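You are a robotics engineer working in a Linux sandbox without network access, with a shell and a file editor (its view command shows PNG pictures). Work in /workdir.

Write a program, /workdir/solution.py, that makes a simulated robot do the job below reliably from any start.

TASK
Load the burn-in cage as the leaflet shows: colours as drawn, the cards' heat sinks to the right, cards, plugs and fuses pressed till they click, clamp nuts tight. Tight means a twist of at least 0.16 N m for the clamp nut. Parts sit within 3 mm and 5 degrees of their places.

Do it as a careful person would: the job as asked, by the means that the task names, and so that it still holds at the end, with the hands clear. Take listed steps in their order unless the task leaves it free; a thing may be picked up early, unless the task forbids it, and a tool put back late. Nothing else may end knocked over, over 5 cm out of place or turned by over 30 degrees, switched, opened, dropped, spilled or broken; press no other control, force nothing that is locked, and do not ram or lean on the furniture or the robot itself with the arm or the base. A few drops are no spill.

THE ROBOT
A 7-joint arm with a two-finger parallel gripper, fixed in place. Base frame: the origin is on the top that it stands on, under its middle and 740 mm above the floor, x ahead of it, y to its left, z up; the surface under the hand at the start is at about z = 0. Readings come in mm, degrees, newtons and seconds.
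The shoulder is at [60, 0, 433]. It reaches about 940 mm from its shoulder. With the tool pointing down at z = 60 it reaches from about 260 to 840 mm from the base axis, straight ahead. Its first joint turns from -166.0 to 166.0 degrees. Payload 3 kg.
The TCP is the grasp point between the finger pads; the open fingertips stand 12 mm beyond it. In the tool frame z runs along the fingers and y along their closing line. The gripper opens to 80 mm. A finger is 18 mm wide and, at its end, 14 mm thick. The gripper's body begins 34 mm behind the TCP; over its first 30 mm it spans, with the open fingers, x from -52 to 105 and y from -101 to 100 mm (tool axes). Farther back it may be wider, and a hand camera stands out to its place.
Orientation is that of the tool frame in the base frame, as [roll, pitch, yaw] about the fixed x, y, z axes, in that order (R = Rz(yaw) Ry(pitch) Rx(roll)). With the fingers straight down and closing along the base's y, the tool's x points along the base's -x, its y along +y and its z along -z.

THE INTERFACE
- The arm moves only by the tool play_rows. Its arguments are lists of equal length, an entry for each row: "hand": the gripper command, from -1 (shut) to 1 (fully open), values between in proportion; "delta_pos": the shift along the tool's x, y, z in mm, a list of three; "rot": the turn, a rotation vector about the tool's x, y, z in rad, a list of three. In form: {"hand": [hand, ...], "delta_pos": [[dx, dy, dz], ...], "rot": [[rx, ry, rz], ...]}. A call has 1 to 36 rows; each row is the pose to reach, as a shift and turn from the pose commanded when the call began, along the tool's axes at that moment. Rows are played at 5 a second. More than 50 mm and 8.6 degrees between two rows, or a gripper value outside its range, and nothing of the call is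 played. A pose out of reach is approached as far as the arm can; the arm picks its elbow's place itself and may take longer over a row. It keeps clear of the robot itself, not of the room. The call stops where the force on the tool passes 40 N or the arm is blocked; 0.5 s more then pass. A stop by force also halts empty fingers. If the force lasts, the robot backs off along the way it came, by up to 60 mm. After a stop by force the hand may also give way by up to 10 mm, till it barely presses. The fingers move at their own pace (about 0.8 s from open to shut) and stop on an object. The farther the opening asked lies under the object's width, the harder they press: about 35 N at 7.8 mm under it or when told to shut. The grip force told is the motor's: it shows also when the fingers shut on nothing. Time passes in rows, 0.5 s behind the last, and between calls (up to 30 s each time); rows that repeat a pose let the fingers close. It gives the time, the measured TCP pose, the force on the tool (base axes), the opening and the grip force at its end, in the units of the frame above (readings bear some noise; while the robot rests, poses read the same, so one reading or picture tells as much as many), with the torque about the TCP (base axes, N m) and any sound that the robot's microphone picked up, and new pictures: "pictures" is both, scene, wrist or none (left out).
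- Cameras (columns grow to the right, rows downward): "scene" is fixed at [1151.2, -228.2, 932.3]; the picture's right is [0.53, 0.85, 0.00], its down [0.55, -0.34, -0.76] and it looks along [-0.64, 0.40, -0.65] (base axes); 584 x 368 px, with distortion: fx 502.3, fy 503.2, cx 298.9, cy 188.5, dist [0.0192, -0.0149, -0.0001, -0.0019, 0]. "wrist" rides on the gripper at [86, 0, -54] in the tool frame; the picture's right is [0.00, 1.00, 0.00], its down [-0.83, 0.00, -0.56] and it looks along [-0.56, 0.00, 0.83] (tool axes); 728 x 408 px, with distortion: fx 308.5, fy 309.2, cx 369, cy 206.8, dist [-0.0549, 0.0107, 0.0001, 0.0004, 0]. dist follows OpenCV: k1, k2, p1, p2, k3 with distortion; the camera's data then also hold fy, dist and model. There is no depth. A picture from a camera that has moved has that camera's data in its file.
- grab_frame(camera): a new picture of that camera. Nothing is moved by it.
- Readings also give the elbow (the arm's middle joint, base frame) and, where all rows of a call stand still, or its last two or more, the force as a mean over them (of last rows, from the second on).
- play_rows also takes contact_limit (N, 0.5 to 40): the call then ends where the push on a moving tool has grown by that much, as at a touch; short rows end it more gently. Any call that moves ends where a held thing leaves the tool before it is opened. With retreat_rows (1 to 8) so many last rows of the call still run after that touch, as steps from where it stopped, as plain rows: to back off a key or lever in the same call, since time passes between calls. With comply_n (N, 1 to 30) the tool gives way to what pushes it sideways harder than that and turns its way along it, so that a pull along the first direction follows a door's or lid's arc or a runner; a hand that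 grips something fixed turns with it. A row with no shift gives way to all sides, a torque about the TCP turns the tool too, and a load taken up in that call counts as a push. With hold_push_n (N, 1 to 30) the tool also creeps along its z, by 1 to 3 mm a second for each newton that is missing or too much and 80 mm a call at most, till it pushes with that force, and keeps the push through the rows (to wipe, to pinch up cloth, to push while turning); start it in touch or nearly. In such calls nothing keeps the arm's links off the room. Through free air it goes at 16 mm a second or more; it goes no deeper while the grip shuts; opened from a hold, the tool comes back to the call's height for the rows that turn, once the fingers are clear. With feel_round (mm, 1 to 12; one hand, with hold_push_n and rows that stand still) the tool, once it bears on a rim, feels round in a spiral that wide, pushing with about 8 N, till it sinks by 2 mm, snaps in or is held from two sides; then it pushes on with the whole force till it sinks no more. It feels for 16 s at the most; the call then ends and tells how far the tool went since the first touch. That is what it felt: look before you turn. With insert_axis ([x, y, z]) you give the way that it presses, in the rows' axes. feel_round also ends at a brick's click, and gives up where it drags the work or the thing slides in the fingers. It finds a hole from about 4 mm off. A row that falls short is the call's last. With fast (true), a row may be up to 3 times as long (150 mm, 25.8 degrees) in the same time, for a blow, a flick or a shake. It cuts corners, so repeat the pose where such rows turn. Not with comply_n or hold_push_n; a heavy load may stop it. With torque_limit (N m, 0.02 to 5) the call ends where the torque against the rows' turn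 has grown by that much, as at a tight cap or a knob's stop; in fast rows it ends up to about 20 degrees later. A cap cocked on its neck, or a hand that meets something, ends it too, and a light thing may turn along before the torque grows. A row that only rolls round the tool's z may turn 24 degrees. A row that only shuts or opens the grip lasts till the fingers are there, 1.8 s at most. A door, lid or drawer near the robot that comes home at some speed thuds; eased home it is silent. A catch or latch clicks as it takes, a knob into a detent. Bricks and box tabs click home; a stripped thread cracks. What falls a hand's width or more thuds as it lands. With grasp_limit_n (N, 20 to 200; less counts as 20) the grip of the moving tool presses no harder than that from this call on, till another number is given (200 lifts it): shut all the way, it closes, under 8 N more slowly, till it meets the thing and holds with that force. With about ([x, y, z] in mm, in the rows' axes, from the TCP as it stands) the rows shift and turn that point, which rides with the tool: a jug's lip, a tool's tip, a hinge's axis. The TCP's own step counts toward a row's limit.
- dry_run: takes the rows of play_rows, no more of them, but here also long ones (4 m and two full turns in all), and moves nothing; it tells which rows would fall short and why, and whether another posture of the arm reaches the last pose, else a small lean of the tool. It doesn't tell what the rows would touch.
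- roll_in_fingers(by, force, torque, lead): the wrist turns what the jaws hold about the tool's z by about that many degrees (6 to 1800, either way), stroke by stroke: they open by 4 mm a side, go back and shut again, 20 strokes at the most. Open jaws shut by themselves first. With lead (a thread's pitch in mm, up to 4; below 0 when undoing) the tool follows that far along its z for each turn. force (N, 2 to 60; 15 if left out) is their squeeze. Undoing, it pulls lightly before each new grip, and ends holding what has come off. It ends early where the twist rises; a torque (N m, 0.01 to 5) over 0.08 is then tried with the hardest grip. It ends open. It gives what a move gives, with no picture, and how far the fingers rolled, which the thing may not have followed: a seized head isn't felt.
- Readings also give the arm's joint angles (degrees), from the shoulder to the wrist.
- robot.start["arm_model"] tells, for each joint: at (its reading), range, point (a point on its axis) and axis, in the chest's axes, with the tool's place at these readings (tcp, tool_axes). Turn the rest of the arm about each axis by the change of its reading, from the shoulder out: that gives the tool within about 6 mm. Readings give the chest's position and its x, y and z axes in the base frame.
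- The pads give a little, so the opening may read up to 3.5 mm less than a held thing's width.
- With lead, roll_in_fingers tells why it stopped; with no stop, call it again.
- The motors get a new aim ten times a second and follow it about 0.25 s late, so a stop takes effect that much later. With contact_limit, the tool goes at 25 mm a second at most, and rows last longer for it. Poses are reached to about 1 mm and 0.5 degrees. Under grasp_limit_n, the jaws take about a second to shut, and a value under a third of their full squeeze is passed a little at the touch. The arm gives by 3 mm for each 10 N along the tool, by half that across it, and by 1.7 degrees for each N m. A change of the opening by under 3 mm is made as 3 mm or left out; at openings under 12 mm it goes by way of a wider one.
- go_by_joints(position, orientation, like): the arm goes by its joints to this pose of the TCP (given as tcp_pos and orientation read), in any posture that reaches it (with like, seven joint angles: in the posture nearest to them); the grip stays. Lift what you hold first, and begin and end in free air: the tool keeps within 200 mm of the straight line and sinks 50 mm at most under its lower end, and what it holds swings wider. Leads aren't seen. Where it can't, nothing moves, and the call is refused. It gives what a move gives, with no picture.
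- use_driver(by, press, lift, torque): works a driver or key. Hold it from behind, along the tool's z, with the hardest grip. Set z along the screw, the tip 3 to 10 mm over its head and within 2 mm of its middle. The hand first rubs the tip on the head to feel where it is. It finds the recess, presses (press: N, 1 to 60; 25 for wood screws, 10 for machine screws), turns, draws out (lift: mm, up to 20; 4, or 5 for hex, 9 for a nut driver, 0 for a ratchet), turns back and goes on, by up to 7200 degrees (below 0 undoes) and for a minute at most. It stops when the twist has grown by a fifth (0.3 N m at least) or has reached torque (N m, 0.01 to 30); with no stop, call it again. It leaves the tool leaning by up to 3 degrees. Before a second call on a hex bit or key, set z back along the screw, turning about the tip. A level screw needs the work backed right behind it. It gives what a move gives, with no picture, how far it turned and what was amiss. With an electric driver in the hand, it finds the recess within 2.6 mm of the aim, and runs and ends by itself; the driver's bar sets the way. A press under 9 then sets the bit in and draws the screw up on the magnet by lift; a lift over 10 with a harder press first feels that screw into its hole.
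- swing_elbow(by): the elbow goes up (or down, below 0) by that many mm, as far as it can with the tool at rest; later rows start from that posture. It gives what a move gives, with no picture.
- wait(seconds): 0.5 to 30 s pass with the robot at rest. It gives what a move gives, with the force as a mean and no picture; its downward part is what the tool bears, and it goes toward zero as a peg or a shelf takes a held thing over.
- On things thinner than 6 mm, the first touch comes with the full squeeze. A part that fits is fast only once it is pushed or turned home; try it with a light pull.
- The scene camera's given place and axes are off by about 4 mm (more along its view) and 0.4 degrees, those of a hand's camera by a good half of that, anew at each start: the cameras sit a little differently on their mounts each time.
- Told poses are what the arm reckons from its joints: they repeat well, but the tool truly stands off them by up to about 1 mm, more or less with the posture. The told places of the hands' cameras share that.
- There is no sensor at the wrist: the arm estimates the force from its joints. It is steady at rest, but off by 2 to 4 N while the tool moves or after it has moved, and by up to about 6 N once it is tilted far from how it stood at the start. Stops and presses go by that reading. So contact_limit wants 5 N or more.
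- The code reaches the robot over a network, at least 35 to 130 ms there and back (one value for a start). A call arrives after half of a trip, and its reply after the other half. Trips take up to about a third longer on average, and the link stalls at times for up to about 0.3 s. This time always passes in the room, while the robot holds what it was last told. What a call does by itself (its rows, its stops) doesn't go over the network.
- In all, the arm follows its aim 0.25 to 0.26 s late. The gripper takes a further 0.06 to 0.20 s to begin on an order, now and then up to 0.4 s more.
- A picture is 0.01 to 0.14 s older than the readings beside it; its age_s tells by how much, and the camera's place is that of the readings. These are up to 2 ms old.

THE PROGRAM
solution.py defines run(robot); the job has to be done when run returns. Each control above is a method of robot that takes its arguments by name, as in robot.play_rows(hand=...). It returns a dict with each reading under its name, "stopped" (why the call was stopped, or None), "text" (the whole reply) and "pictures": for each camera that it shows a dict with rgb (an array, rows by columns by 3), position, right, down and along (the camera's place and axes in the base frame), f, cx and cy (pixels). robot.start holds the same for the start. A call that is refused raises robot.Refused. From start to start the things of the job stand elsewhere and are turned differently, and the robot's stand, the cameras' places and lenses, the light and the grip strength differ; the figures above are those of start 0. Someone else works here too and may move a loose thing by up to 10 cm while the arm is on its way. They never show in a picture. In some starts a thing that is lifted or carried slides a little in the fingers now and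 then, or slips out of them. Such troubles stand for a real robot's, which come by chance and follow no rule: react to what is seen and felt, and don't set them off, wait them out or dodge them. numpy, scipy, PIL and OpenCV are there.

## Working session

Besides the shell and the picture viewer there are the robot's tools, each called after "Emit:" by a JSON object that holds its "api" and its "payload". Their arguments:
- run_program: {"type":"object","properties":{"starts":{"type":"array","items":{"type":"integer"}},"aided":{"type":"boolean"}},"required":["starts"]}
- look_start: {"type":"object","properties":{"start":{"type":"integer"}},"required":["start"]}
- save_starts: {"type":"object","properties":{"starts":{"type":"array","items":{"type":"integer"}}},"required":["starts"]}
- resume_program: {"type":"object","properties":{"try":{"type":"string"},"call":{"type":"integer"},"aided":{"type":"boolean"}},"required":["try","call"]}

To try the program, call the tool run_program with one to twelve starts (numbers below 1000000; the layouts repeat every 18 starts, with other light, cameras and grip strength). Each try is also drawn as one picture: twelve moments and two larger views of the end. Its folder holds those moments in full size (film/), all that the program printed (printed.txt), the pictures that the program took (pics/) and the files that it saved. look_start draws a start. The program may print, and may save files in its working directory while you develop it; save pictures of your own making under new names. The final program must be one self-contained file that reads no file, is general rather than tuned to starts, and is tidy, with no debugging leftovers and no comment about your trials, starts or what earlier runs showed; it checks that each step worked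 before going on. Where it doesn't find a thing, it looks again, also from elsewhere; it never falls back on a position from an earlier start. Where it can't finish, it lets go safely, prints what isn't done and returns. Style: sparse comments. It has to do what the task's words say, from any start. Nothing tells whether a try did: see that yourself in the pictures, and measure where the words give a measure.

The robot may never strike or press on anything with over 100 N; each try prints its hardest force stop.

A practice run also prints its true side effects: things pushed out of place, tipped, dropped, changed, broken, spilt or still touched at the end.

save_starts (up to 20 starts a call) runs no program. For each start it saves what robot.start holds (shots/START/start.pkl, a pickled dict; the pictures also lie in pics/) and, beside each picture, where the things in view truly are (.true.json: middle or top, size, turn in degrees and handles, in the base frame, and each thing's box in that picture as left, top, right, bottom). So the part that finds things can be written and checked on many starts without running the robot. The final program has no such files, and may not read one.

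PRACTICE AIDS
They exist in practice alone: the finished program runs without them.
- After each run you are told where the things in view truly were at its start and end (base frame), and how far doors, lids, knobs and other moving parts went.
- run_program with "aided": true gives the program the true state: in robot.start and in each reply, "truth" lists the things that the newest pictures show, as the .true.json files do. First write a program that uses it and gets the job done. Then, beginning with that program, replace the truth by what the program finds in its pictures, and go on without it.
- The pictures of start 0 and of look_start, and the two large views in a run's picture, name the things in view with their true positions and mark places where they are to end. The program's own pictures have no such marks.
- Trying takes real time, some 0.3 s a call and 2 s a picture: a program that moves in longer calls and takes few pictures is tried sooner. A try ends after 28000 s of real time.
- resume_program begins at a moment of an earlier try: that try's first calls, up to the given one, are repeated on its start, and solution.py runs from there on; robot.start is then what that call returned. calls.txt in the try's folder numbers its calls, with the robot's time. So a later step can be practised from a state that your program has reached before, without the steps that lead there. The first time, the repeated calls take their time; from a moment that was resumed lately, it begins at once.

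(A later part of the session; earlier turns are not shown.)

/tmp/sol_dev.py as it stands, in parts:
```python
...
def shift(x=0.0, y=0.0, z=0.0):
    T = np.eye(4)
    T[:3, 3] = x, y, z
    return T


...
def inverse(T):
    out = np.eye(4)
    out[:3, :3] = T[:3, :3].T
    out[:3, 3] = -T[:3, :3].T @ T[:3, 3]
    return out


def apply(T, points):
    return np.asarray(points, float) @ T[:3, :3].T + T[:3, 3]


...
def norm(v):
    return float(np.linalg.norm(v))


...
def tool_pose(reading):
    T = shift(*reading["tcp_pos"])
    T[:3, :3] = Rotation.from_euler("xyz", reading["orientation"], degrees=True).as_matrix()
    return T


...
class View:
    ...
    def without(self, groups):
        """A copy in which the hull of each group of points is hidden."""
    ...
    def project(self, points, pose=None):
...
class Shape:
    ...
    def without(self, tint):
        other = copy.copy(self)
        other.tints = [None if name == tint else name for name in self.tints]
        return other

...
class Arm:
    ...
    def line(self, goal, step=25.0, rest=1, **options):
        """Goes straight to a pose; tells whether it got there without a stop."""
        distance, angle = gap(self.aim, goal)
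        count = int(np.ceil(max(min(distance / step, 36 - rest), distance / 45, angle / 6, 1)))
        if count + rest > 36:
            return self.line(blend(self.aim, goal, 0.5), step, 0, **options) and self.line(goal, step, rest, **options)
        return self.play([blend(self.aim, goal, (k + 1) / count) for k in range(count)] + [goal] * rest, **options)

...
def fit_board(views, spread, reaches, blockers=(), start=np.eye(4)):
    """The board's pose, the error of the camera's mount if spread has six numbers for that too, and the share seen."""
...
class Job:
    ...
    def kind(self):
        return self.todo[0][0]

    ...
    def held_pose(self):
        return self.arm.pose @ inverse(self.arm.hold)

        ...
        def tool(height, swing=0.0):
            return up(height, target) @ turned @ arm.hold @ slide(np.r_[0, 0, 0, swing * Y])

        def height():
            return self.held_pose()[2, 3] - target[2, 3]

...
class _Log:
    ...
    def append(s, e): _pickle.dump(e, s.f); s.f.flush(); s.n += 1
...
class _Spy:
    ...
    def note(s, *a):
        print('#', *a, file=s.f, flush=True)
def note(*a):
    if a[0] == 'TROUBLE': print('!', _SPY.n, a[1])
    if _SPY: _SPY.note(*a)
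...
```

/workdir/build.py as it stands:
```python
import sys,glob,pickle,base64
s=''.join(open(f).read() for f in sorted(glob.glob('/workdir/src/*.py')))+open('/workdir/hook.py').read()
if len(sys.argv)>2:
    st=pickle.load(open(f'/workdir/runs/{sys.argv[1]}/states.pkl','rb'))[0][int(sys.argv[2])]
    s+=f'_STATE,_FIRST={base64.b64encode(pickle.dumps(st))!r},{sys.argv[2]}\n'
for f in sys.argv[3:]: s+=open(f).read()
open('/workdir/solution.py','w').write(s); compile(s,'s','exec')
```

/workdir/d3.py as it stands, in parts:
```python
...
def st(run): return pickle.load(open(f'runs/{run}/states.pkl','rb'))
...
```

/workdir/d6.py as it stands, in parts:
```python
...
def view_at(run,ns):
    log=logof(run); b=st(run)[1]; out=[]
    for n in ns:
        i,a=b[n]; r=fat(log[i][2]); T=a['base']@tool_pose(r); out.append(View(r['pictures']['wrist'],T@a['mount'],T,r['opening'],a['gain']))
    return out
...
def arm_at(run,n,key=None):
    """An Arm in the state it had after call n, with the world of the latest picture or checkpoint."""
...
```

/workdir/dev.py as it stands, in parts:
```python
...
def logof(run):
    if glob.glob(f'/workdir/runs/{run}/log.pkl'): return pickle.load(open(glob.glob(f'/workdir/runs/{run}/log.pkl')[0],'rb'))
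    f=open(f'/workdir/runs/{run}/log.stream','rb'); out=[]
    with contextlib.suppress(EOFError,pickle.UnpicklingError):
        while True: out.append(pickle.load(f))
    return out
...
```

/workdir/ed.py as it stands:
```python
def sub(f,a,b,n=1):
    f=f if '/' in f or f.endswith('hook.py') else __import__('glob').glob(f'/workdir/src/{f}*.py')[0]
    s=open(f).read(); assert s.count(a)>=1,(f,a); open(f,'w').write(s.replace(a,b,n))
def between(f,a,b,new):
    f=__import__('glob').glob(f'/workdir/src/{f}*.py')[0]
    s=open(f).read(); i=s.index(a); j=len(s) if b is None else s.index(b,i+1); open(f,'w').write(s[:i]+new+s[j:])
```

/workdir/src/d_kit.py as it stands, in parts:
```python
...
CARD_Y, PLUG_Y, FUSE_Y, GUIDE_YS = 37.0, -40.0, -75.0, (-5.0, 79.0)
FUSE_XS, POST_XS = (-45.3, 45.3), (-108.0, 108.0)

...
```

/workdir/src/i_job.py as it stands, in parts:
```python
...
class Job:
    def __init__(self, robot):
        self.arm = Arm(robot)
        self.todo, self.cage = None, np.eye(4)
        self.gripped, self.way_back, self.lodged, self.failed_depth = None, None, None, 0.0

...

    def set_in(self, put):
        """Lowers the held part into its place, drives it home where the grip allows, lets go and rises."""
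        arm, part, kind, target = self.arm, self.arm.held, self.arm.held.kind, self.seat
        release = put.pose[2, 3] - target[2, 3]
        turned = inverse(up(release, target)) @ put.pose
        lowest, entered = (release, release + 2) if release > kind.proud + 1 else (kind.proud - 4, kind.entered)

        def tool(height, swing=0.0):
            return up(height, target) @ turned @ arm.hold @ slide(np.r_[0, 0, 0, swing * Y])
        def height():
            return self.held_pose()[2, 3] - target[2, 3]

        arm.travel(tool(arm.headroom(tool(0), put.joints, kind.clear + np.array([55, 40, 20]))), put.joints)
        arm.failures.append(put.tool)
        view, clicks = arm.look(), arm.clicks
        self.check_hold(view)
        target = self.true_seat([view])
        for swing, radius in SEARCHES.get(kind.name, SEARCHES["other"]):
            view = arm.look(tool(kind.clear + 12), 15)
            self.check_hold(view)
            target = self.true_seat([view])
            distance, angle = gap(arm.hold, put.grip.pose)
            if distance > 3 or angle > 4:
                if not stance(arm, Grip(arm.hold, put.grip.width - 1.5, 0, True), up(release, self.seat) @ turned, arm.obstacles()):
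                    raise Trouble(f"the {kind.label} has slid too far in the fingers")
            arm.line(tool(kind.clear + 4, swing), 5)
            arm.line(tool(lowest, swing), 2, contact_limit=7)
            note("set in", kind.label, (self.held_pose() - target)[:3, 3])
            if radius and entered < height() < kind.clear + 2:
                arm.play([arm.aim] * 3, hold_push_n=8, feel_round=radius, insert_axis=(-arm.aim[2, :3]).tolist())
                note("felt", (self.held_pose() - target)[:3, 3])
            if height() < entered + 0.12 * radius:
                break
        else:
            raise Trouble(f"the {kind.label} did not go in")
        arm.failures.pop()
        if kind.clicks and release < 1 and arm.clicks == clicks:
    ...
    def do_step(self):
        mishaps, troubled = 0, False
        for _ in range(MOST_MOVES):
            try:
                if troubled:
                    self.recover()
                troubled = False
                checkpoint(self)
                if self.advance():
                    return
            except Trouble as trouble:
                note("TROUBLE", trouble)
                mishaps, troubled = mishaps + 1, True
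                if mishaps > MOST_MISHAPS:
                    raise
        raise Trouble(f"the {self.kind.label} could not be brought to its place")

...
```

```bash
cd /workdir && sed -n 1,110p src/b_vision.py; grep -n "def fit_board" -A22 src/f_find.py
```

```text
# ---------------------------------------------------------------- pictures and model fitting

COLOURS, FAINT = ("red", "yellow", "blue"), ("white", "cream", "steel")
CONTRASTS = {
    "dark": (0.6, -1.0, 0.0), "green": (-0.9, 1.0, 0.0), "hole": (-0.2, -0.2, -0.2), "light": (0.4, 0.0, 0.3),
    "red": (0.8, -0.9, 0.0), "yellow": (0.45, 0.35, -0.9), "blue": (-0.45, -0.45, 0.9),
    "cream": (1.1, -0.2, -0.8), "white": (1.1, -0.2, -0.8), "metal": (1.0, -1.1, 0.4), "steel": (0.4, 0.0, 0.3),
}


class Photo:
    """A picture's pixels and the layers made from them; only the latest layers are kept."""

    def __init__(self, pixels, gain):
        self.pixels, self.gain = pixels, np.float32(gain)

    @functools.lru_cache(8)
    def rgb(self):
        return self.pixels.astype(np.float32) * self.gain

    @functools.lru_cache(32)
    def map(self, tint):
        """A grey picture in which things of this tint stand out bright."""
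        grey = np.ascontiguousarray(self.rgb() @ np.array(CONTRASTS[tint], np.float32))
        return cv2.GaussianBlur(grey, (0, 0), 1.0) if tint in ("cream", "white") else grey

    @functools.lru_cache(12)
    def purity(self, colour):
        """A colour's contrast as a share of the brightness, which shading leaves alone."""
        return cv2.GaussianBlur(self.map(colour) / (sum(cv2.split(self.rgb())) + 20), (0, 0), 0.8)

    @functools.lru_cache(40)
    def mask(self, tint):
        """How surely each pixel has this tint, from 0 to 1."""
        tint = {"white": "cream", "steel": "light"}.get(tint, tint)
        red, green, blue = cv2.split(cv2.GaussianBlur(self.rgb(), (0, 0), 0.8))
        total = red + green + blue + 20
        verdure = (green - (red + blue) / 2) / (green + 8)
        if tint in ("light", "dark"):
            small = np.clip(cv2.resize(total, None, fx=0.25, fy=0.25, interpolation=cv2.INTER_AREA) / 3, 0, 255)
            around = 3.0 * cv2.resize(cv2.medianBlur(small.astype(np.uint8), 31), total.shape[::-1])
        masks = {
            "red": lambda: ramp((red - green) / total, 0.2, 0.3),
            "yellow": lambda: ramp((green - blue) / total, 0.12, 0.2) * ramp((red - green) / total, 0, 0.03),
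            "blue": lambda: ramp((blue - red) / total, 0.14, 0.24),
            "cream": lambda: ramp((red - blue) / total, 0, 0.02) * ramp((red - blue) / total, 0.2, 0.12) * ramp(total, 130, 220),
            "light": lambda: ramp(total / around, 1.0, 1.2) * ramp(verdure, 0.1, 0.05),
            "dark": lambda: ramp(total / around, 0.9, 0.65) * ramp(verdure, 0.12, 0.07),
            "green": lambda: ramp(verdure, 0.25, 0.4),
            "mat": lambda: ramp(verdure, 0.04, 0.13)}
        return masks[tint]().astype(np.float32)


class View:
    """A photo with its camera's pose in the frame that the caller works in."""

    def __init__(self, picture, pose, tool=None, opening=80.0, gain=1.0):
        self.photo = Photo(picture["rgb"], gain)
        self.pose, self.tool, self.opening = pose, tool, opening
        self.focal = np.array([picture["f"], picture.get("fy", picture["f"])], float)
        self.centre = np.array([picture["cx"], picture["cy"]], float)
        self.dist = np.array(picture.get("dist", np.zeros(5)), float)
        self.size = np.array(picture["rgb"].shape[1::-1])
        self.free = np.ones(picture["rgb"].shape[:2], np.uint8)
        if tool is not None:
            self.hide_fingers()

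    @staticmethod
    def told_pose(picture):
        u, _, v = np.linalg.svd(np.array([picture[k] for k in ("right", "down", "along")], float).T)
        T = shift(*picture["position"])
        T[:3, :3] = u @ v
        return T

    def hide_fingers(self):
        half = self.opening / 2
        pad = [(x, half + y, z) for x in (-10, 10) for y in (-1, 15.5) for z in (-8, 13)]
        shank = [(x, half + y, z) for x in (-12, 12) for y, z in ((8, -7), (16, -7), (12, -35), (28, -22), (28, -35))]
        for part, side in itertools.product((pad, shank), (1, -1)):
            uv = self.project(apply(self.tool, np.array(part) * (1, side, 1)))
            cv2.fillConvexPoly(self.free, cv2.convexHull(np.round(uv).astype(np.int32)), 0)

    def hide_box(self, B):
        pixels = np.stack(np.meshgrid(*(np.arange(1.5, n, 4) for n in self.size)), -1)
        rays, eye = self.rays(pixels) @ B[:3, :3] + 1e-9, (self.pose[:3, 3] - B[:3, 3]) @ B[:3, :3]
        near, far = (-np.sign(rays) * B[3, :3] - eye) / rays, (np.sign(rays) * B[3, :3] - eye) / rays
        missed = (near.max(1).clip(0) > far.min(1)).reshape(pixels.shape[:2]).astype(np.uint8)
        self.free &= cv2.resize(cv2.erode(missed, None), tuple(map(int, self.size)), interpolation=cv2.INTER_NEAREST)

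    def without(self, groups):
        """A copy in which the hull of each group of points is hidden."""
        other = copy.copy(self)
        other.free = self.free.copy()
        for points in groups:
            if ((points - self.pose[:3, 3]) @ self.pose[:3, 2]).min() > 20:
                cv2.fillConvexPoly(other.free, cv2.convexHull(np.round(self.project(points)).astype(np.int32)), 0)
        other.free = cv2.erode(other.free, np.ones((5, 5), np.uint8))
        return other

    def project(self, points, pose=None):
        pose = self.pose if pose is None else pose
        q = (np.asarray(points, float) - pose[:3, 3]) @ pose[:3, :3]
        x, y = (np.clip(q[..., k] / np.maximum(q[..., 2], 1.0), -2.5, 2.5) for k in (0, 1))
        k1, k2, p1, p2, k3 = self.dist
        r2 = x * x + y * y
        g = 1 + r2 * (k1 + r2 * (k2 + r2 * k3))
        u = x * g + 2 * p1 * x * y + p2 * (r2 + 2 * x * x)
        v = y * g + p1 * (r2 + 2 * y * y) + 2 * p2 * x * y
        return np.stack([u, v], -1) * self.focal + self.centre

45:def fit_board(views, spread, reaches, blockers=(), start=np.eye(4)):
46-    """The board's pose, the error of the camera's mount if spread has six numbers for that too, and the share seen."""
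47-    def poses(x):
48-        return start @ nudge(x), nudge(x[6:]) if len(x) > 6 else np.eye(4)
49-
50-    def state(x):
51-        origin, error = poses(x)
52-        return apply(origin, BOARD.corners), [v.pose @ error for v in views]
53-
54-    x, share = fit(BOARD, views, state, spread, reaches, blockers)
55-    return *poses(x), share
56-
57-
58-def reframe(arm, origin, views):
59-    origin = shift(*origin[:2, 3]) @ turn(Z, heading(origin[:, 0]))
60-    arm.move_frame(origin)
61-    for view in views:
62-        view.pose = inverse(origin) @ view.pose
63-        view.tool = None if view.tool is None else inverse(origin) @ view.tool
64-
65-
66-def calibrate(arm, views):
67-    """Fits the mount of the hand's camera, and the working frame, to these views of the board."""
```

```bash
cd /workdir && cat > d29.py <<'E'
from d6 import *
import glob,dev
dev.note=lambda *a:None
xs=np.arange(-80,80,.1); ys=np.arange(-90,-60,.1)
G=np.stack(np.meshgrid(xs,ys),-1).reshape(-1,2)
acc={}
for run in sorted(glob.glob('runs/02[12]_*')):
    run=run[5:]
    b=st(run)[1]; log=logof(run)
    for n in sorted(b):
        i,a=b[n]
        if 'wrist' not in log[i][2]['pictures'] or not a['parts'] or sum(p['seated'] for p in a['parts'])>13: continue
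        T=a['base']@tool_pose(log[i][2]); C=T@a['mount']
        for s in (-1,1):
            d=C[:3,3]-(45.3*s,-75,41)
            if abs(d[0])<35 and d[2]<170 and abs(d[1])<130 and (-d/norm(d))@C[:3,2]>.8 and len(acc.get((run,s),[]))<2:
                v=view_at(run,[n])[0]
                o,_,sh=fit_board([v],(1,1,.4,.02,.02,.3),(4,3,2,2))
                if sh<.8: continue
                P=apply(o,np.c_[G,np.full(len(G),41.3)]); uv=v.project(P).astype(np.float32).reshape(len(ys),len(xs),2)
                im=cv2.remap(v.photo.rgb(),uv[...,0],uv[...,1],cv2.INTER_LINEAR)
                k=np.abs(xs-45.3*s)<30
                acc.setdefault((run,s),[]).append((im[:,k][:,:599],d))
out=[]
for s in (-1,1):
    L=[x for (r,t),v in acc.items() if t==s for x in v]
    print(s,len(L),np.mean([x[1] for x in L],0))
    m=np.mean([x[0]/x[0].mean() for x in L],0); im=np.clip(m*90,0,255).astype(np.uint8)[...,::-1].copy()
    for x in (-19,0,19): cv2.line(im,(int(299+x*10),0),(int(299+x*10),40),(255,255,255),1)
    out.append(im)
    row=m[135:165].mean(0); 
    print('red',[(round((j-299)/10,1),round(float(row[j,0]),2),round(float(row[j,1]),2)) for j in list(range(60,200,6))+list(range(404,544,6))])
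cv2.imwrite('v/a.png',cv2.resize(np.vstack(out),None,fx=2,fy=2))
E
time python3 d29.py
```

```text
-1 1 [-10.79  71.04 161.12]
red [(-23.9, 0.48, 1.29), (-23.3, 0.47, 1.24), (-22.7, 0.47, 1.18), (-22.1, 0.48, 1.12), (-21.5, 0.59, 1.02), (-20.9, 0.87, 1.02), (-20.3, 1.03, 1.04), (-19.7, 0.88, 0.9), (-19.1, 0.43, 0.53), (-18.5, 0.41, 0.54), (-17.9, 0.7, 0.55), (-17.3, 1.91, 1.24), (-16.7, 2.55, 1.5), (-16.1, 2.58, 1.42), (-15.5, 2.6, 1.44), (-14.9, 2.62, 1.46), (-14.3, 2.66, 1.46), (-13.7, 2.69, 1.48), (-13.1, 2.69, 1.48), (-12.5, 2.62, 1.55), (-11.9, 2.02, 1.46), (-11.3, 1.0, 1.19), (-10.7, 0.49, 1.23), (-10.1, 0.41, 1.32), (10.5, 0.4, 0.97), (11.1, 0.65, 0.78), (11.7, 1.47, 1.0), (12.3, 2.23, 1.35), (12.9, 2.32, 1.3), (13.5, 2.32, 1.3), (14.1, 2.29, 1.28), (14.7, 2.24, 1.25), (15.3, 2.19, 1.22), (15.9, 2.13, 1.19), (16.5, 2.03, 1.21), (17.1, 1.56, 1.05), (17.7, 0.8, 0.69), (18.3, 0.32, 0.41), (18.9, 0.09, 0.17), (19.5, 0.18, 0.19), (20.1, 0.75, 0.73), (20.7, 0.91, 0.94), (21.3, 0.77, 0.96), (21.9, 0.62, 1.12), (22.5, 0.6, 1.4), (23.1, 0.51, 1.43), (23.7, 0.49, 1.42), (24.3, 0.49, 1.4)]
1 0 nan
numpy/_core/fromnumeric.py:3860: RuntimeWarning: Mean of empty slice.
  return _methods._mean(a, axis=axis, dtype=dtype,
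numpy/_core/_methods.py:144: RuntimeWarning: invalid value encountered in scalar divide
  ret = ret.dtype.type(ret / rcount)
/workdir/d29.py:28: RuntimeWarning: invalid value encountered in cast
  m=np.mean([x[0]/x[0].mean() for x in L],0); im=np.clip(m*90,0,255).astype(np.uint8)[...,::-1].copy()
Traceback (most recent call last):
  File "/workdir/d29.py", line 28, in <module>
    m=np.mean([x[0]/x[0].mean() for x in L],0); im=np.clip(m*90,0,255).astype(np.uint8)[...,::-1].copy()
                                                   ~~~~~~~~~~~~~~~~~~~~~~~~~~~~~~~~~~~~^^^^^^^^^^
IndexError: invalid index to scalar variable.

real	0m27.120s
user	0m25.288s
sys	0m1.391s
```

View /workdir/v/a.png

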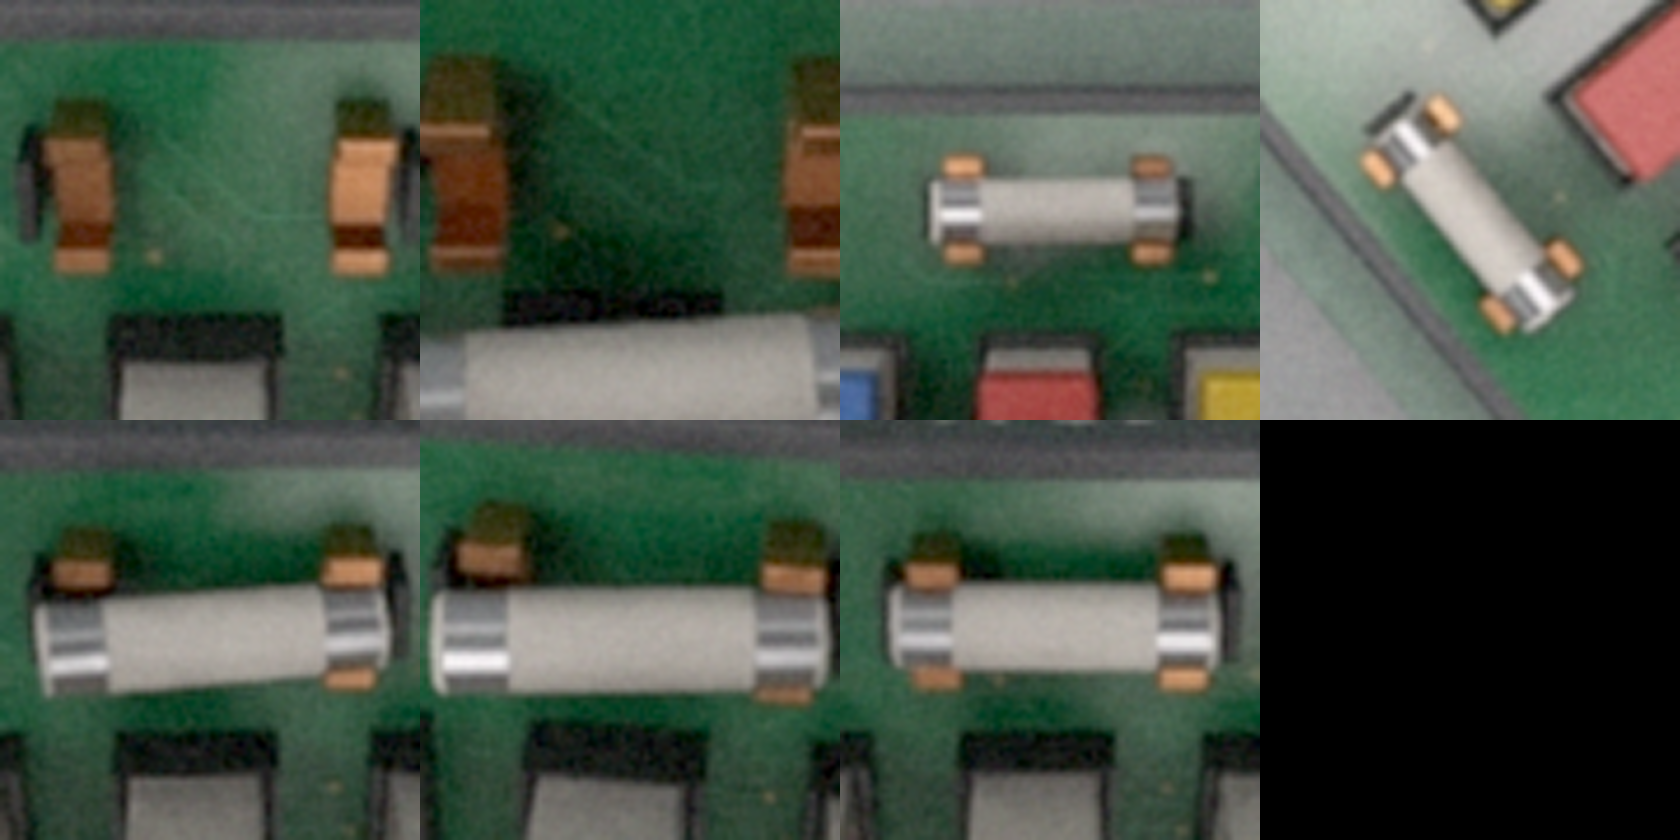

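```bash
cd /workdir && cat > d29.py <<'E'
from d6 import *
import glob,dev
dev.note=lambda *a:None
xs=np.arange(-30,30.01,.1); ys=np.arange(-90,-60,.1)
G=np.stack(np.meshgrid(xs,ys),-1).reshape(-1,2)
acc={}
for run in sorted(glob.glob('runs/02[012]_*')):
    run=run[5:]
    try: b=st(run)[1]
    except Exception: continue
    log=logof(run)
    for n in sorted(b):
        i,a=b[n]
        if a['held'] is None or a['parts'][a['held']]['kind']!='fuse': continue
        T=a['base']@tool_pose(log[i][2]); C=T@a['mount']; s=int(np.sign(T[0,3]))
        d=C[:3,3]-(45.3*s,-75,41)
        if abs(d[0])<15 and T[2,3]>95 and abs(T[1,3]+75)<15 and (run,s) not in acc:
            v=view_at(run,[n])[0]; arm=arm_at(run,n)
            v2=v.without([apply(T@inverse(arm.hold),FUSE.shape.corners)])
            o,_,sh=fit_board([v2],(1,1,.4,.02,.02,.3),(4,3,2,2),[p.blocker for p in arm.parts if p.seated])
            P=apply(o,np.c_[G+(45.3*s,0),np.full(len(G),41.3)]); uv=v.project(P).astype(np.float32).reshape(len(ys),len(xs),2)
            im=cv2.remap(v.photo.rgb(),uv[...,0],uv[...,1],cv2.INTER_LINEAR)
            row=im[130:170].mean(0); c=np.clip((row[:,0]-row[:,1])/(row.sum(1)+20),0,.12)
            l,r=(np.sum((c*xs)[k])/np.sum(c[k]) for k in ((xs>-21)&(xs<-9),(xs>9)&(xs<21)))
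            print(run,s,round(d[0],1),round(sh,2),round(l,2),round(r,2),'mid',round((l+r)/2,2))
            acc[run,s]=(im,(l+r)/2)
out=[]
for s in (-1,1):
    L=[v for (r,t),v in acc.items() if t==s]
    print(s,len(L),np.median([x[1] for x in L]))
    m=np.mean([x[0]/x[0].mean() for x in L],0); im=np.clip(m*90,0,255).astype(np.uint8)[...,::-1].copy()
    for x in (-19,0,19): cv2.line(im,(int(300+x*10),0),(int(300+x*10),110),(255,255,255),1)
    out.append(im)
cv2.imwrite('v/a.png',cv2.resize(np.vstack(out),None,fx=1.5,fy=1.5))
E
time python3 d29.py 2>&1 | tail -50
```

```text
/workdir/d29.py:24: RuntimeWarning: invalid value encountered in scalar divide
  l,r=(np.sum((c*xs)[k])/np.sum(c[k]) for k in ((xs>-21)&(xs<-9),(xs>9)&(xs<21)))
020_start183 -1 -0.4 0.97 -14.17 14.66 mid 0.25
020_start185 -1 -0.3 0.9 -14.48 14.87 mid 0.19
020_start185 1 0.5 0.84 -14.98 14.37 mid -0.3
020_start188 -1 -1.6 0.87 -14.55 14.88 mid 0.16
020_start188 1 -0.8 0.83 -14.98 14.28 mid -0.35
020_start190 -1 -2.1 0.96 -14.26 14.73 mid 0.24
020_start190 1 -1.6 0.93 -14.85 14.15 mid -0.35
020_start192 1 -1.1 0.95 -14.91 14.02 mid -0.44
020_start193 -1 0.5 0.96 -14.19 14.7 mid 0.25
020_start193 1 0.5 0.95 -14.74 14.16 mid -0.29
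020_start196 -1 -4.2 0.85 -14.6 14.7 mid 0.05
021_start198 1 -0.2 0.93 -14.91 13.99 mid -0.46
021_start204 -1 0.2 0.96 -14.32 14.64 mid 0.16
021_start204 1 0.3 0.93 -14.94 14.02 mid -0.46
021_start207 -1 0.1 0.88 -14.3 14.97 mid 0.33
021_start207 1 0.7 0.83 -15.04 14.23 mid -0.4
021_start212 -1 -0.2 0.91 -14.47 14.88 mid 0.2
021_start212 1 -0.3 0.88 -15.22 14.25 mid -0.49
021_start213 -1 -2.8 0.9 -14.54 15.0 mid 0.23
021_start213 1 -3.4 0.87 -15.21 14.11 mid -0.55
021_start214 -1 -2.4 0.92 -14.42 14.75 mid 0.17
021_start215 -1 0.6 0.97 -13.95 15.02 mid 0.53
022_start218 -1 -0.6 0.88 -14.49 14.8 mid 0.15
022_start218 1 -8.9 0.17 nan 9.0 mid nan
022_start219 -1 -0.3 0.95 -14.33 14.71 mid 0.19
022_start219 1 -0.4 0.94 -14.89 14.08 mid -0.41
022_start221 -1 -0.1 0.87 -14.31 14.97 mid 0.33
022_start221 1 1.0 0.83 -14.91 14.39 mid -0.26
022_start222 -1 0.1 0.95 -14.28 14.68 mid 0.2
022_start222 1 0.1 0.95 -14.85 14.07 mid -0.39
022_start224 -1 0.2 0.87 -14.47 14.91 mid 0.22
022_start224 1 0.4 0.88 -15.16 14.26 mid -0.45
022_start226 -1 -0.6 0.96 -14.18 14.73 mid 0.27
022_start226 1 -0.4 0.94 -14.85 14.08 mid -0.39
022_start227 1 -2.0 0.92 -14.88 13.97 mid -0.46
022_start233 -1 -0.5 0.97 -14.2 14.71 mid 0.26
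022_start233 1 -1.5 0.95 -14.96 13.95 mid -0.5
-1 19 0.2212701222705009
1 18 nan
real	0m12.828s
user	0m14.575s
sys	0m1.483s
```

View /workdir/v/a.png

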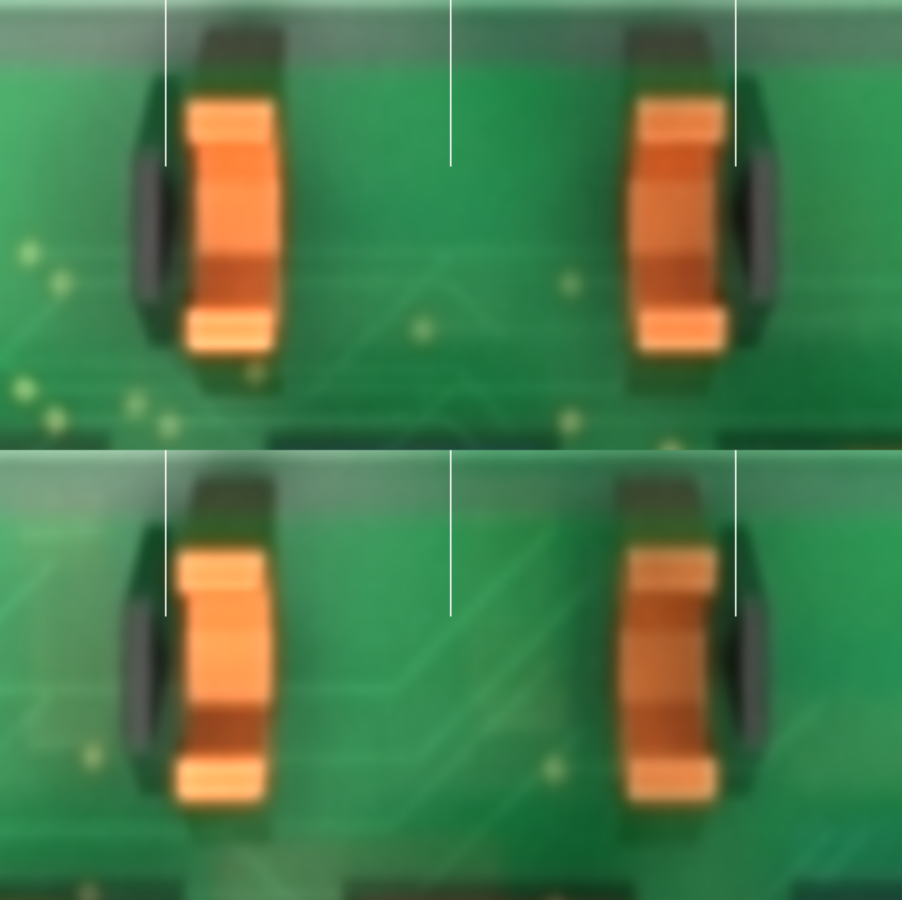

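```bash
cd /workdir && cp -r src src_bak5 && cat > /tmp/e.py <<'E'
import sys; sys.path.insert(0,'/workdir')
from ed import *
sub('d','FUSE_XS, POST_XS = (-45.3, 45.3)','FUSE_XS, POST_XS = (-45.0, 45.0)')
sub('i','self.gripped, self.way_back, self.lodged, self.failed_depth = None, None, None, 0.0',
        'self.gripped, self.way_back, self.lodged = None, None, None\n        self.mishaps, self.failed_depth = 0, 0.0')
sub('i','''    def set_in(self, put):''','''    def find_gap(self, touch):
        """Touches a fuse down at places along its axis till it sinks between the end stops, and tells whether it did."""
        clicks, heights = self.arm.clicks, []
        for aside in (0, -0.7, 0.7, 0, -1.4, 1.4, -0.35, 0.35, -2.1, 2.1):
            on_stop = np.median(heights) if heights else FUSE.proud + (0 if self.mishaps else 1.3)
            heights.append(touch(aside=aside))
            note("peck", aside, round(heights[-1], 1), self.held_pose()[0, 3].round(1), self.arm.clicks - clicks)
            if self.arm.clicks > clicks or heights[-1] < min(on_stop - 0.8, FUSE.proud + 1.5):
                return True
        return False

    def set_in(self, put):''')
sub('i','''            return self.held_pose()[2, 3] - target[2, 3]

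''','''            return self.held_pose()[2, 3] - target[2, 3]

        def touch(swing=0.0, aside=0.0):
            arm.line(shift(x=aside) @ tool(kind.clear + 4, swing), 5)
            arm.line(shift(x=aside) @ tool(lowest, swing), 2, contact_limit=7)
            return height()

''')
sub('i','''            arm.line(tool(kind.clear + 4, swing), 5)
            arm.line(tool(lowest, swing), 2, contact_limit=7)
            note("set in", kind.label, (self.held_pose() - target)[:3, 3])
''','''            if kind is FUSE and self.find_gap(touch):
                break
            touch(swing)
            note("set in", kind.label, (self.held_pose() - target)[:3, 3])
''')
sub('i','mishaps, troubled = 0, False','self.mishaps, troubled = 0, False')
sub('i','''                mishaps, troubled = mishaps + 1, True
                if mishaps > MOST_MISHAPS:''','''                self.mishaps, troubled = self.mishaps + 1, True
                if self.mishaps > MOST_MISHAPS:''')
E
python3 /tmp/e.py && python3 build.py && python3 lint.py | grep -v "^unused [a-z0-9_]* in"; cat src/f_find.py src/g1_parts.py | sed -n 1,420p
```

```text
undefined self in top
unused globals ['plug_kind', 'PIN_Z', 'card_kind']
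unused attrs []


# ---------------------------------------------------------------- finding the board and the leaflet

def level_grid(window, step, z):
    xs, ys = np.meshgrid(np.arange(window[0], window[1], step), np.arange(window[2], window[3], step))
    return np.stack([xs, ys, np.full(xs.shape, float(z))], -1)


def vote(views, points, tints):
    """For each tint, how well the views agree that these points have it, from -1 to 1."""
    sums, count = {tint: 0 for tint in tints}, np.zeros(points.shape[:-1], np.float32)
    for view in views:
        uv = view.project(points)
        depth = (points - view.pose[:3, 3]) @ view.pose[:3, 2]
        weight = (view.shows(uv) * (depth > 20) * ramp(-unit(points - view.pose[:3, 3])[..., 2], 0.3, 0.9) ** 2).astype(np.float32)
        count += weight
        for tint in tints:
            sums[tint] = sums[tint] + weight * (2 * sample(view.photo.mask(tint), uv) - 1)
    return {tint: sums[tint] / (count + 0.02) for tint in tints}


def find_board(views, centre, span, step):
    """The board's rough pose, from the dark green of the board on the light green of the mat."""
    window = (centre[0] - span, centre[0] + span, centre[1] - span, centre[1] + span)
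    layers = []
    for z, tint, (x0, x1, y0, y1) in ((MAT_Z, "mat", MAT), (BOARD_Z, "green", (-120, 120, -90, 90))):
        seen = vote(views, level_grid(window, step, z), [tint])[tint]
        layers.append((seen, np.array([(x0, y0), (x1, y0), (x1, y1), (x0, y1)])))
    half, best = int(480 / step), (-np.inf, None)
    for yaw in np.arange(0, 360, 3.0):
        score = 0
        for seen, corners in layers:
            stencil = np.zeros((2 * half + 1, 2 * half + 1), np.float32)
            for border, value in ((30, -1), (0, 1)):
                outline = (corners + border * np.sign(corners)) @ turn(Z, yaw)[:2, :2].T / step + half
                cv2.fillConvexPoly(stencil, np.round(outline * 16).astype(np.int32), value, shift=4)
            score = score + cv2.filter2D(seen, -1, stencil / np.abs(stencil).sum(), borderType=cv2.BORDER_CONSTANT)
        _, top, _, (i, j) = cv2.minMaxLoc(score)
        if top > best[0]:
            best = top, shift(window[0] + i * step, window[2] + j * step) @ turn(Z, yaw)
    return best


def fit_board(views, spread, reaches, blockers=(), start=np.eye(4)):
    """The board's pose, the error of the camera's mount if spread has six numbers for that too, and the share seen."""
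    def poses(x):
        return start @ nudge(x), nudge(x[6:]) if len(x) > 6 else np.eye(4)

    def state(x):
        origin, error = poses(x)
        return apply(origin, BOARD.corners), [v.pose @ error for v in views]

    x, share = fit(BOARD, views, state, spread, reaches, blockers)
    return *poses(x), share


def reframe(arm, origin, views):
    origin = shift(*origin[:2, 3]) @ turn(Z, heading(origin[:, 0]))
    arm.move_frame(origin)
    for view in views:
        view.pose = inverse(origin) @ view.pose
        view.tool = None if view.tool is None else inverse(origin) @ view.tool


def calibrate(arm, views):
    """Fits the mount of the hand's camera, and the working frame, to these views of the board."""
    origin, error, share = fit_board(views, (5, 5, 0.01, 0.01, 0.01, 2, 4, 4, 4, 1, 1, 1), (12, 9, 7, 5, 4, 3, 2, 2))
    note("calibrated", round(share, 2), len(views), error[:3, 3], rotation_of(error))
    if share < 0.6 or len(views) < 3:
        raise Trouble("the hand's camera could not be calibrated")
    arm.mount = arm.mount @ error
    for view in views:
        view.pose = view.pose @ error
    reframe(arm, origin, views)


def locate_kit(arm):
    """Moves the working frame onto the board and gives views of it from all sides."""
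    arm.fixtures, arm.gain, views = {"unknown": np.array([box((-2000, -2000, -100), (2000, 2000, 240))])}, 1.0, []
    for bearing in (None, 0, 45, -45, 90, -90):
        if bearing is not None:
            view = arm.look_at(apply(arm.base @ turn(Z, bearing), 480 * X), 470, leans=(-15, 0))
            views += [view] if view else []
        picture = arm.robot.grab_frame(camera="scene")["pictures"]["scene"]
        scene = View(picture, arm.base @ View.told_pose(picture))
        score, origin = find_board(views + [scene], apply(arm.base, 200 * X), 1000, 6.0)
        if score < 0.4:
            continue
        reframe(arm, origin, views + [scene])
        view = arm.look_at(BOARD_Z * Z, 380, leans=(-15, 0, -30))
        if view:
            views.append(view)
            starts = [find_board(some, (0, 0), 500, 4.0)[1] for some in ([view], views + [scene])]
            fits = [fit_board([view], (10, 10, 3, 0.01, 0.01, 3), (12, 12, 9, 6, 4, 3, 2), start=start) for start in starts]
            origin, _, share = max(fits, key=lambda found: found[2])
            if share > 0.68:
                break
    else:
        raise Trouble("the cage's board was not found")
    views = views[-1:]
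    reframe(arm, origin, views)
    arm.fixtures = {"cage": CAGE_BOXES, "unknown": np.array([box((-520, -260, 0), (520, 240, 120))]),
                    "leaflet": leaflet_boxes(shift(0, 200) @ turn(X, 60), 310, 15)}
    first = heading(-views[0].tool[:, 0])
    for offset, distance, leans in ((90, 250, (-30, -15)), (180, 290, (0, -15)), (270, 250, (-30, -15)), (0, 270, (10, 0))):
        view = arm.look_at(BOARD_Z * Z, distance, first + offset + np.array([0, -25, 25]), leans)
        views += [view] if view else []
    calibrate(arm, views)
    balance_colours(arm, views)
    return views


def balance_colours(arm, views):
    """Takes out the light's strength and cast, with the mat as the reference."""
    points = level_grid(MAT, 6, MAT_Z).reshape(-1, 3)
    points = points[inside(points, BOARD_EDGE) < -15]
    colours = []
    for view in views:
        uv = view.project(points)
        on_mat = view.shows(uv) & (sample(view.photo.mask("mat") - view.photo.mask("green"), uv) > 0.3)
        colours.append(sample(view.photo.rgb(), uv)[on_mat])
    arm.gain = np.array([96, 115, 101]) / np.median(np.vstack(colours), 0)
    for view in views:
        view.photo = Photo(view.photo.pixels, arm.gain)


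DRAWING_AT = np.array([102, 48.5, 0])
DRAWING = Shape().add(rectangle(*DRAWING_AT[:2], 46, 34.8), -1, 0, "hole", solid=False)


def sheet_pose(x, y, yaw):
    """The leaflet's frame from the place of its drawing, the one headed 'from above'."""
    return shift(x, y, 42) @ turn(Z, yaw) @ turn(X, 60) @ shift(*-DRAWING_AT)


def find_leaflet(views):
    """The leaflet's pose, or None."""
    green = [(x, y) for x in np.linspace(-41, 41, 7) for y in (-31.5, -7.5)] + [(x, y) for x in (-39, 39) for y in (-20, 3, 23)]
    paper = [(x, y) for x in np.linspace(-42, 42, 5) for y in (-39, 39)] + [(x, y) for x in (-50, 50) for y in (-30, -10, 10, 30)]
    probes = DRAWING_AT + np.array([(x, y, 0) for x, y in green + paper])
    weights = np.r_[np.ones(len(green)) / len(green), -np.ones(len(paper)) / len(paper)] / 2
    places, best = level_grid((-320, 340, 215, 330), 4, 0).reshape(-1, 1, 3), (0.45, None)
    for yaw in (-12, -6, 0, 6, 12):
        scores = vote(views, places + apply(sheet_pose(0, 0, yaw), probes), ["mat"])["mat"] @ weights
        if scores.max() > best[0]:
            best = scores.max(), np.r_[places[np.argmax(scores), 0, :2], yaw]
    if best[1] is None:
        return None
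    x, share = fit(DRAWING, views, lambda x: (apply(sheet_pose(*best[1] + x), DRAWING.corners), [v.pose for v in views]),
                   (4, 4, 4), (10, 8, 6, 4, 3, 2), [(BOARD, BOARD.corners)])
    return sheet_pose(*best[1] + x) if share > 0.3 else None


def read_colours(view, sheet):
    """The cards' and the plugs' colours from left to right, or None if one of them is unclear."""
    def placed(x):
        return sheet @ shift(*DRAWING_AT) @ nudge(x) @ shift(*-DRAWING_AT)

    x, share = fit(DRAWING, [view], lambda x: (apply(placed(x), DRAWING.corners), [view.pose]), (4, 4, 4, 3, 3, 3), (12, 9, 6, 4, 3, 2))
    rows = []
    for heights in ((55.5, 56.5, 57.5, 66, 67, 68), (30.5, 32, 33.5, 35, 36.5)):
        spots = [[(DRAWING_AT[0] + slot * 11.8 / 32 + dx, y, 0) for y in heights for dx in (-2, -1, 0, 1, 2)] for slot in SLOTS]
        uv = view.project(apply(placed(x), spots))
        red, green, blue = np.moveaxis(sample(view.photo.rgb(), uv), -1, 0)
        marks = np.array([red - green, np.minimum(red, green) - blue, blue - (red + green) / 2]) / (red + green + blue + 20)
        marks = np.percentile(marks, 75, axis=-1)
        _, second, first = np.sort(marks, 0)
        if share < 0.5 or not view.shows(uv).all() or first.min() < 0.04 or np.any(first < 1.4 * second):
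            return None
        rows.append([COLOURS[k] for k in np.argmax(marks, 0)])
    return rows


# ---------------------------------------------------------------- finding the parts

GRID = 2.0


def top_faces(kind, rest):
    """The height of a resting part's upper faces and their outlines by tint."""
    shape = kind.shape
    corners = apply(rest, shape.corners)
    normals, _ = shape.planes(corners)
    outlines, heights = {}, []
    for face, tint in enumerate(shape.tints_when(normals)):
        if tint in (kind.colour, "light", "dark", *FAINT) and tint and normals[face, 2] > 0.1:
            points = corners[[k for i, j, f, g in shape.edges if face in (f, g) for k in (i, j)]]
            outlines.setdefault(tint, []).append(points[:, :2])
            heights.append(points[:, 2].mean())
    return round(float(np.mean(heights))), {tint: np.vstack(points) for tint, points in outlines.items()}


def stencil(points, yaw, half):
    """Weights that compare what lies inside an outline with the rim round it."""
    fine = np.zeros((4 * (2 * half + 1),) * 2, np.uint8)
    hull = cv2.convexHull(np.round((points @ turn(Z, yaw)[:2, :2].T / GRID + half + 0.375) * 64).astype(np.int32))
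    cv2.fillConvexPoly(fine, hull, 1, shift=4)
    rim = cv2.dilate(fine, cv2.getStructuringElement(cv2.MORPH_ELLIPSE, (21, 21))) - fine
    return cv2.resize((fine / fine.sum() - rim / rim.sum()).astype(np.float32), (2 * half + 1,) * 2, interpolation=cv2.INTER_AREA) * 8


def guesses(kind, views, window, slices):
    """Resting parts of this kind whose tops match the views, the best first."""
    found = []
    for rest in kind.rests:
        height, outlines = top_faces(kind, rest)
        points = level_grid(window, GRID, height)
        points[..., 2] += ground(points, 8)
        for tint in outlines:
            if (height, tint) not in slices:
                tints = COLOURS + ("white",) if kind.colour else [tint]
                slices.update({(height, t): v for t, v in vote(views, points, tints).items()})
        radius = max(np.linalg.norm(p, axis=1).max() for p in outlines.values())
        yaws = np.arange(0, 360 if len(outlines) > 1 else 180, min(15, 250 / radius))
        scores = np.array([np.min([cv2.filter2D(slices[height, tint], -1, stencil(p, yaw, int(radius / GRID) + 4))
                                   for tint, p in outlines.items()], 0) for yaw in yaws])
        best = scores.max(0)
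        for i, j in np.argwhere((best > 0.3) & (best == cv2.dilate(best, np.ones((9, 9), np.uint8)))):
            pose = shift(*points[i, j] - height * Z) @ turn(Z, yaws[np.argmax(scores[:, i, j])]) @ rest
            found.append(Part(kind, pose, float(best[i, j])))
    return sorted(found, key=lambda guess: -guess.score)


def best_views(views, kind, pose, count=4):
    points = apply(pose, kind.shape.corners)

    def worth(view):
        line = pose[:3, 3] - view.pose[:3, 3]
        return view.shows(view.project(points)).mean() * (line @ view.pose[:3, 2] > 20) * -unit(line)[2] / norm(line)

    ranked, chosen = sorted(views, key=worth, reverse=True), []
    for view in ranked:
        if worth(view) > 0.3 * worth(ranked[0]) and all(norm((view.pose - other.pose)[:3, 3]) > 20 for other in chosen):
            chosen.append(view)
    return chosen[:count]


def about(pose, six, axes=np.eye(4)):
    """A pose shifted along and turned about these axes, round its own origin."""
    R = axes[:3, :3]
    return shift(*pose[:3, 3] + R @ six[:3]) @ twist(R @ six[3:]) @ shift(*-pose[:3, 3]) @ pose


def fit_part(kind, pose, views, spread, reaches, blockers=()):
    shape = kind.shape.without("metal")
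    x, share = fit(shape, views, lambda x: (apply(about(pose, x), shape.corners), [v.pose for v in views]), spread, reaches, blockers)
    return about(pose, x), share


def levelled(kind, pose, slack=1.0):
    """The pose of a part at rest that is nearly this one, or None if the part lies askew."""
    level = ground(pose[:3, 3])
    for resting, same in itertools.product(kind.rests + kind.lays, kind.flips if kind is GUIDE else kind.same):
        R = (pose @ same)[:3, :3] @ resting[:3, :3].T
        if R[2, 2] > np.cos(np.radians(6 * slack)) and abs(pose[2, 3] - level - resting[2, 3]) < 2.5 * slack:
            return shift(*pose[:2, 3], level) @ turn(Z, heading(R[:, 0])) @ resting @ inverse(same)
    return None


def unrolled(kind, pose):
    """Sets the roll that can't be seen: a fuse has its z uppermost, and a tipped nut a level line from flat to flat."""
    if kind is NUT and abs(pose[2, 2]) < 0.98:
        return pose @ turn(Z, wrap(heading(pose[2]) - 15, 30))
    return pose @ turn(X, -heading((pose[2, 2], pose[2, 1]))) if kind is FUSE else pose


def fit_resting(kind, start, views, blockers, reaches=(6, 4, 3, 2)):
    """A part's pose and the share of its outline seen; it is taken to lie level unless it clearly does not."""
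    tilt = 0.5 if kind.name == "card" and start[2, 2] > 0.995 else 4
    pose, share = fit_part(kind, start, views, (3, 3, 2, tilt, tilt, 6), reaches, blockers)
    pose, corners = unrolled(kind, pose), apply(pose, kind.shape.corners)
    share *= 0.65 if corners[:, 2].min() < ground(corners).min() - 2.5 else 1
    for flat, its_reaches in ((levelled(kind, pose), (3, 2, 2)), (levelled(kind, start, 2.5 if kind is GUIDE else 1), reaches)):
        if flat is not None:
            flat, flat_share = fit_part(kind, flat, views, (2, 2, 0.15, 0.1, 0.1, 3), its_reaches, blockers)
            if flat_share > 0.88 * share:
                return flat, max(share, flat_share)
    return pose, share


def fit_askew(kind, pose, views, blockers):
    """The best fit from several tilts, for a part that may lean on something."""
    tilts = itertools.product((35, 65) if kind is NUT else (20,), range(0, 360, 60))
    starts = [pose] + [about(pose, np.r_[0, 0, 0, apply(turn(Z, side), X * tilt)]) for tilt, side in tilts]
    if kind is GUIDE:
        starts = [about(pose, np.r_[0, 0, rise, pose[:3, 0] * roll]) for rise in (0, 8, 16) for roll in both_ways(20, 40)]
    best = max((fit_part(kind, start, views, (3, 3, 3, 6, 6, 6), (7, 5, 3, 2), blockers) for start in starts), key=lambda f: f[1])[0]
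    askew, level = fit_resting(kind, best, views, blockers, (3, 2, 2)), fit_resting(kind, pose, views, blockers)
    return askew if askew[1] > 1.2 * level[1] else level


def mark_evidence(kind, pose, views, blockers):
    """Above 0 if the marks show where this pose puts them, below 0 if they are missing there."""
    tint, least, marks = kind.marks
    points, evidence = apply(pose, marks), 0.0
    for view in views:
        uv = view.project(points)
        shown = view.shows(uv) & ((points - view.pose[:3, 3]) @ view.pose[:3, 2] > 20)
        for shape, corners in [Part(kind, pose).blocker, *blockers]:
            shown &= ~shape.hides(corners, points, view.pose[:3, 3])
        values = sample(view.photo.map(tint), uv)
        if kind.colour:
            shown &= sum(sample(view.photo.mask(colour), uv) for colour in COLOURS) < 0.3
        if kind is GUIDE:
            beside = np.minimum(*(sample(view.photo.map(tint), view.project(points + pose[:3, 0] * aside)) for aside in (-10, 10)))
            values = np.clip(1 - values / (beside + 1), -0.1, 0.5)
        evidence += np.sum(values[shown] - least)
    return evidence


def right_way_round(kind, pose, views, blockers):
    return max((pose @ flip for flip in kind.flips), key=lambda candidate: mark_evidence(kind, candidate, views, blockers))


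def slide(six):
    """A held part's shift and turn about the middle of the pads, in the tool's frame."""
    return shift(z=8) @ nudge(six) @ shift(z=-8)


def fit_held(kind, hold, view):
    """The hold on a part that may have slid or turned between the pads, and the share of its outline seen."""
    shape, corners = kind.shape.without("white"), apply(inverse(hold), kind.shape.corners)

    def fitted(start, reaches=(4, 4, 3, 2, 2), spread=(0.1 if kind is FUSE else 1.2, 0.3, 1.5, 0.3, 2.0, 0.3)):
        x, share = fit(shape, [view], lambda x: (apply(view.tool @ slide(start + x), corners), [view.pose]), spread, reaches)
        return start + x, share

    def merit(found):
        return found[1] - 0.012 * norm(found[0][:3]) - 0.005 * norm(found[0][3:])

    best = fitted(np.zeros(6), spread=(0.3, 0.3, 0.25, 0.1, 0.3, 0.1))
    if best[1] < 0.88:
        ways = ((0,), range(-12, 13, 3)) if kind.span(X) > 100 else ((-2.5, 0, 2.5), range(-16, 17, 8))
        if kind is FUSE:
            ways = (0,), (0,) if abs(hold[0, 1]) > 0.9 else ways[1]
        starts = [np.r_[aside * X - sink * view.tool[2, :3], 0, swing, 0] for sink, aside, swing in itertools.product((-2, 1, 4, 7), *ways)]
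        tried = sorted((fitted(start, (4, 3) if kind is FUSE else (9, 5, 3)) for start in starts), key=merit)
        slid = max([fitted(np.zeros(6))] + [fitted(start) for start, _ in tried[-4:]], key=merit)
        if kind.name == "card" and slid[1] < 0.9:
            starts = [slid[0] + np.r_[0, 0, 0, tilt * hold[1, :3] + swing * Y] for tilt in (-6, -3, 3, 6) for swing in (-6, 0, 6)]
            slid = max([slid] + [fitted(start, spread=(1.2, 0.3, 1.5, 1, 2, 1)) for start in starts], key=merit)
        if merit(slid) > merit(best) + 0.08:
            best = slid
    if kind.name == "card":
        best = fitted(best[0], (6, 4, 4, 3, 2, 2), (1, 0.4, 1, 1, 3, 0.7))
    return hold @ inverse(slide(best[0])), best[1]


def blockers_near(parts, pose, without=None, radius=170):
    near = [p.blocker for p in parts if p is not without and norm(p.pose[:2, 3] - pose[:2, 3]) < radius]
    return near + [(BOARD, BOARD.corners)]


def find_parts(kinds, views, window, known, leaflet):
    """New parts of these kinds in a window; a kind is listed as often as parts of it are wanted."""
    slices, found = {}, []

    def is_free(part):
        return clearance(part.boxes, leaflet) > -10 and all(clearance(part.boxes, p.boxes) > -3 for p in known + found)

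    def fitted(guess, method):
        near, blockers = best_views(views, guess.kind, guess.pose), blockers_near(known + found, guess.pose)
        flips = NUT.flips if guess.kind is NUT else [np.eye(4)]
        pose, share = max((method(guess.kind, guess.pose @ flip, near, blockers) for flip in flips), key=lambda found: found[1])
        return Part(guess.kind, pose, share * guess.score ** 0.5, near)

    for name in dict.fromkeys(kind.name for kind in kinds):
        wanted, candidates = [kind for kind in kinds if kind.name == name], []
        for kind in dict.fromkeys(wanted):
            free = [part for part in guesses(kind, views, window, slices) if is_free(part)]
            candidates += free[:3 * wanted.count(kind) + (6 if kind in (NUT, FUSE) else 2)]
        for method, least in ((fit_resting, 0.55), (fit_resting, 0.4) if name == "card" else (fit_askew, 0.36)):
            tried = [fitted(guess, method) for guess in candidates if guess.kind in wanted and is_free(guess)]
            for part in sorted(tried, key=lambda part: -part.score):
                if part.score > least and part.kind in wanted and is_free(part):
                    wanted.remove(part.kind)
                    found.append(part)
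    return found


def orient(part, views, parts):
    """Turns a part's pose the way round that its marks show."""
    near, blockers = best_views(views, part.kind, part.pose), blockers_near(parts, part.pose, part)
    part.pose = fit_resting(part.kind, right_way_round(part.kind, part.pose, views, blockers), near, blockers, (3, 2))[0]


def find_clutter(views, known):
    """Boxes round the low dark things on the mat that are not parts: cradles and blocks."""
    points = level_grid(MAT, 1.0, MAT_Z + 5)
    views = [view.without(part.blocker[1] for part in known) for view in views]
    dark = (vote(views, points, ["dark"])["dark"] > 0.2) & (inside(points, MAT) > 3) & (inside(points, BOARD_EDGE) < -8)
    boxes = []
    for outline in cv2.findContours(dark.astype(np.uint8), cv2.RETR_EXTERNAL, cv2.CHAIN_APPROX_NONE)[0]:
        (i, j), (length, width), angle = cv2.minAreaRect(outline)
        B = box((-length / 2, -width / 2, 0), (length / 2, width / 2, 8), shift(MAT[0] + i, MAT[2] + j, MAT_Z) @ turn(Z, angle))
        if 15 < length * width < 900 and min(length, width) > 2.5:
            boxes.append(B)
    return np.array(boxes).reshape(-1, 4, 4)
```

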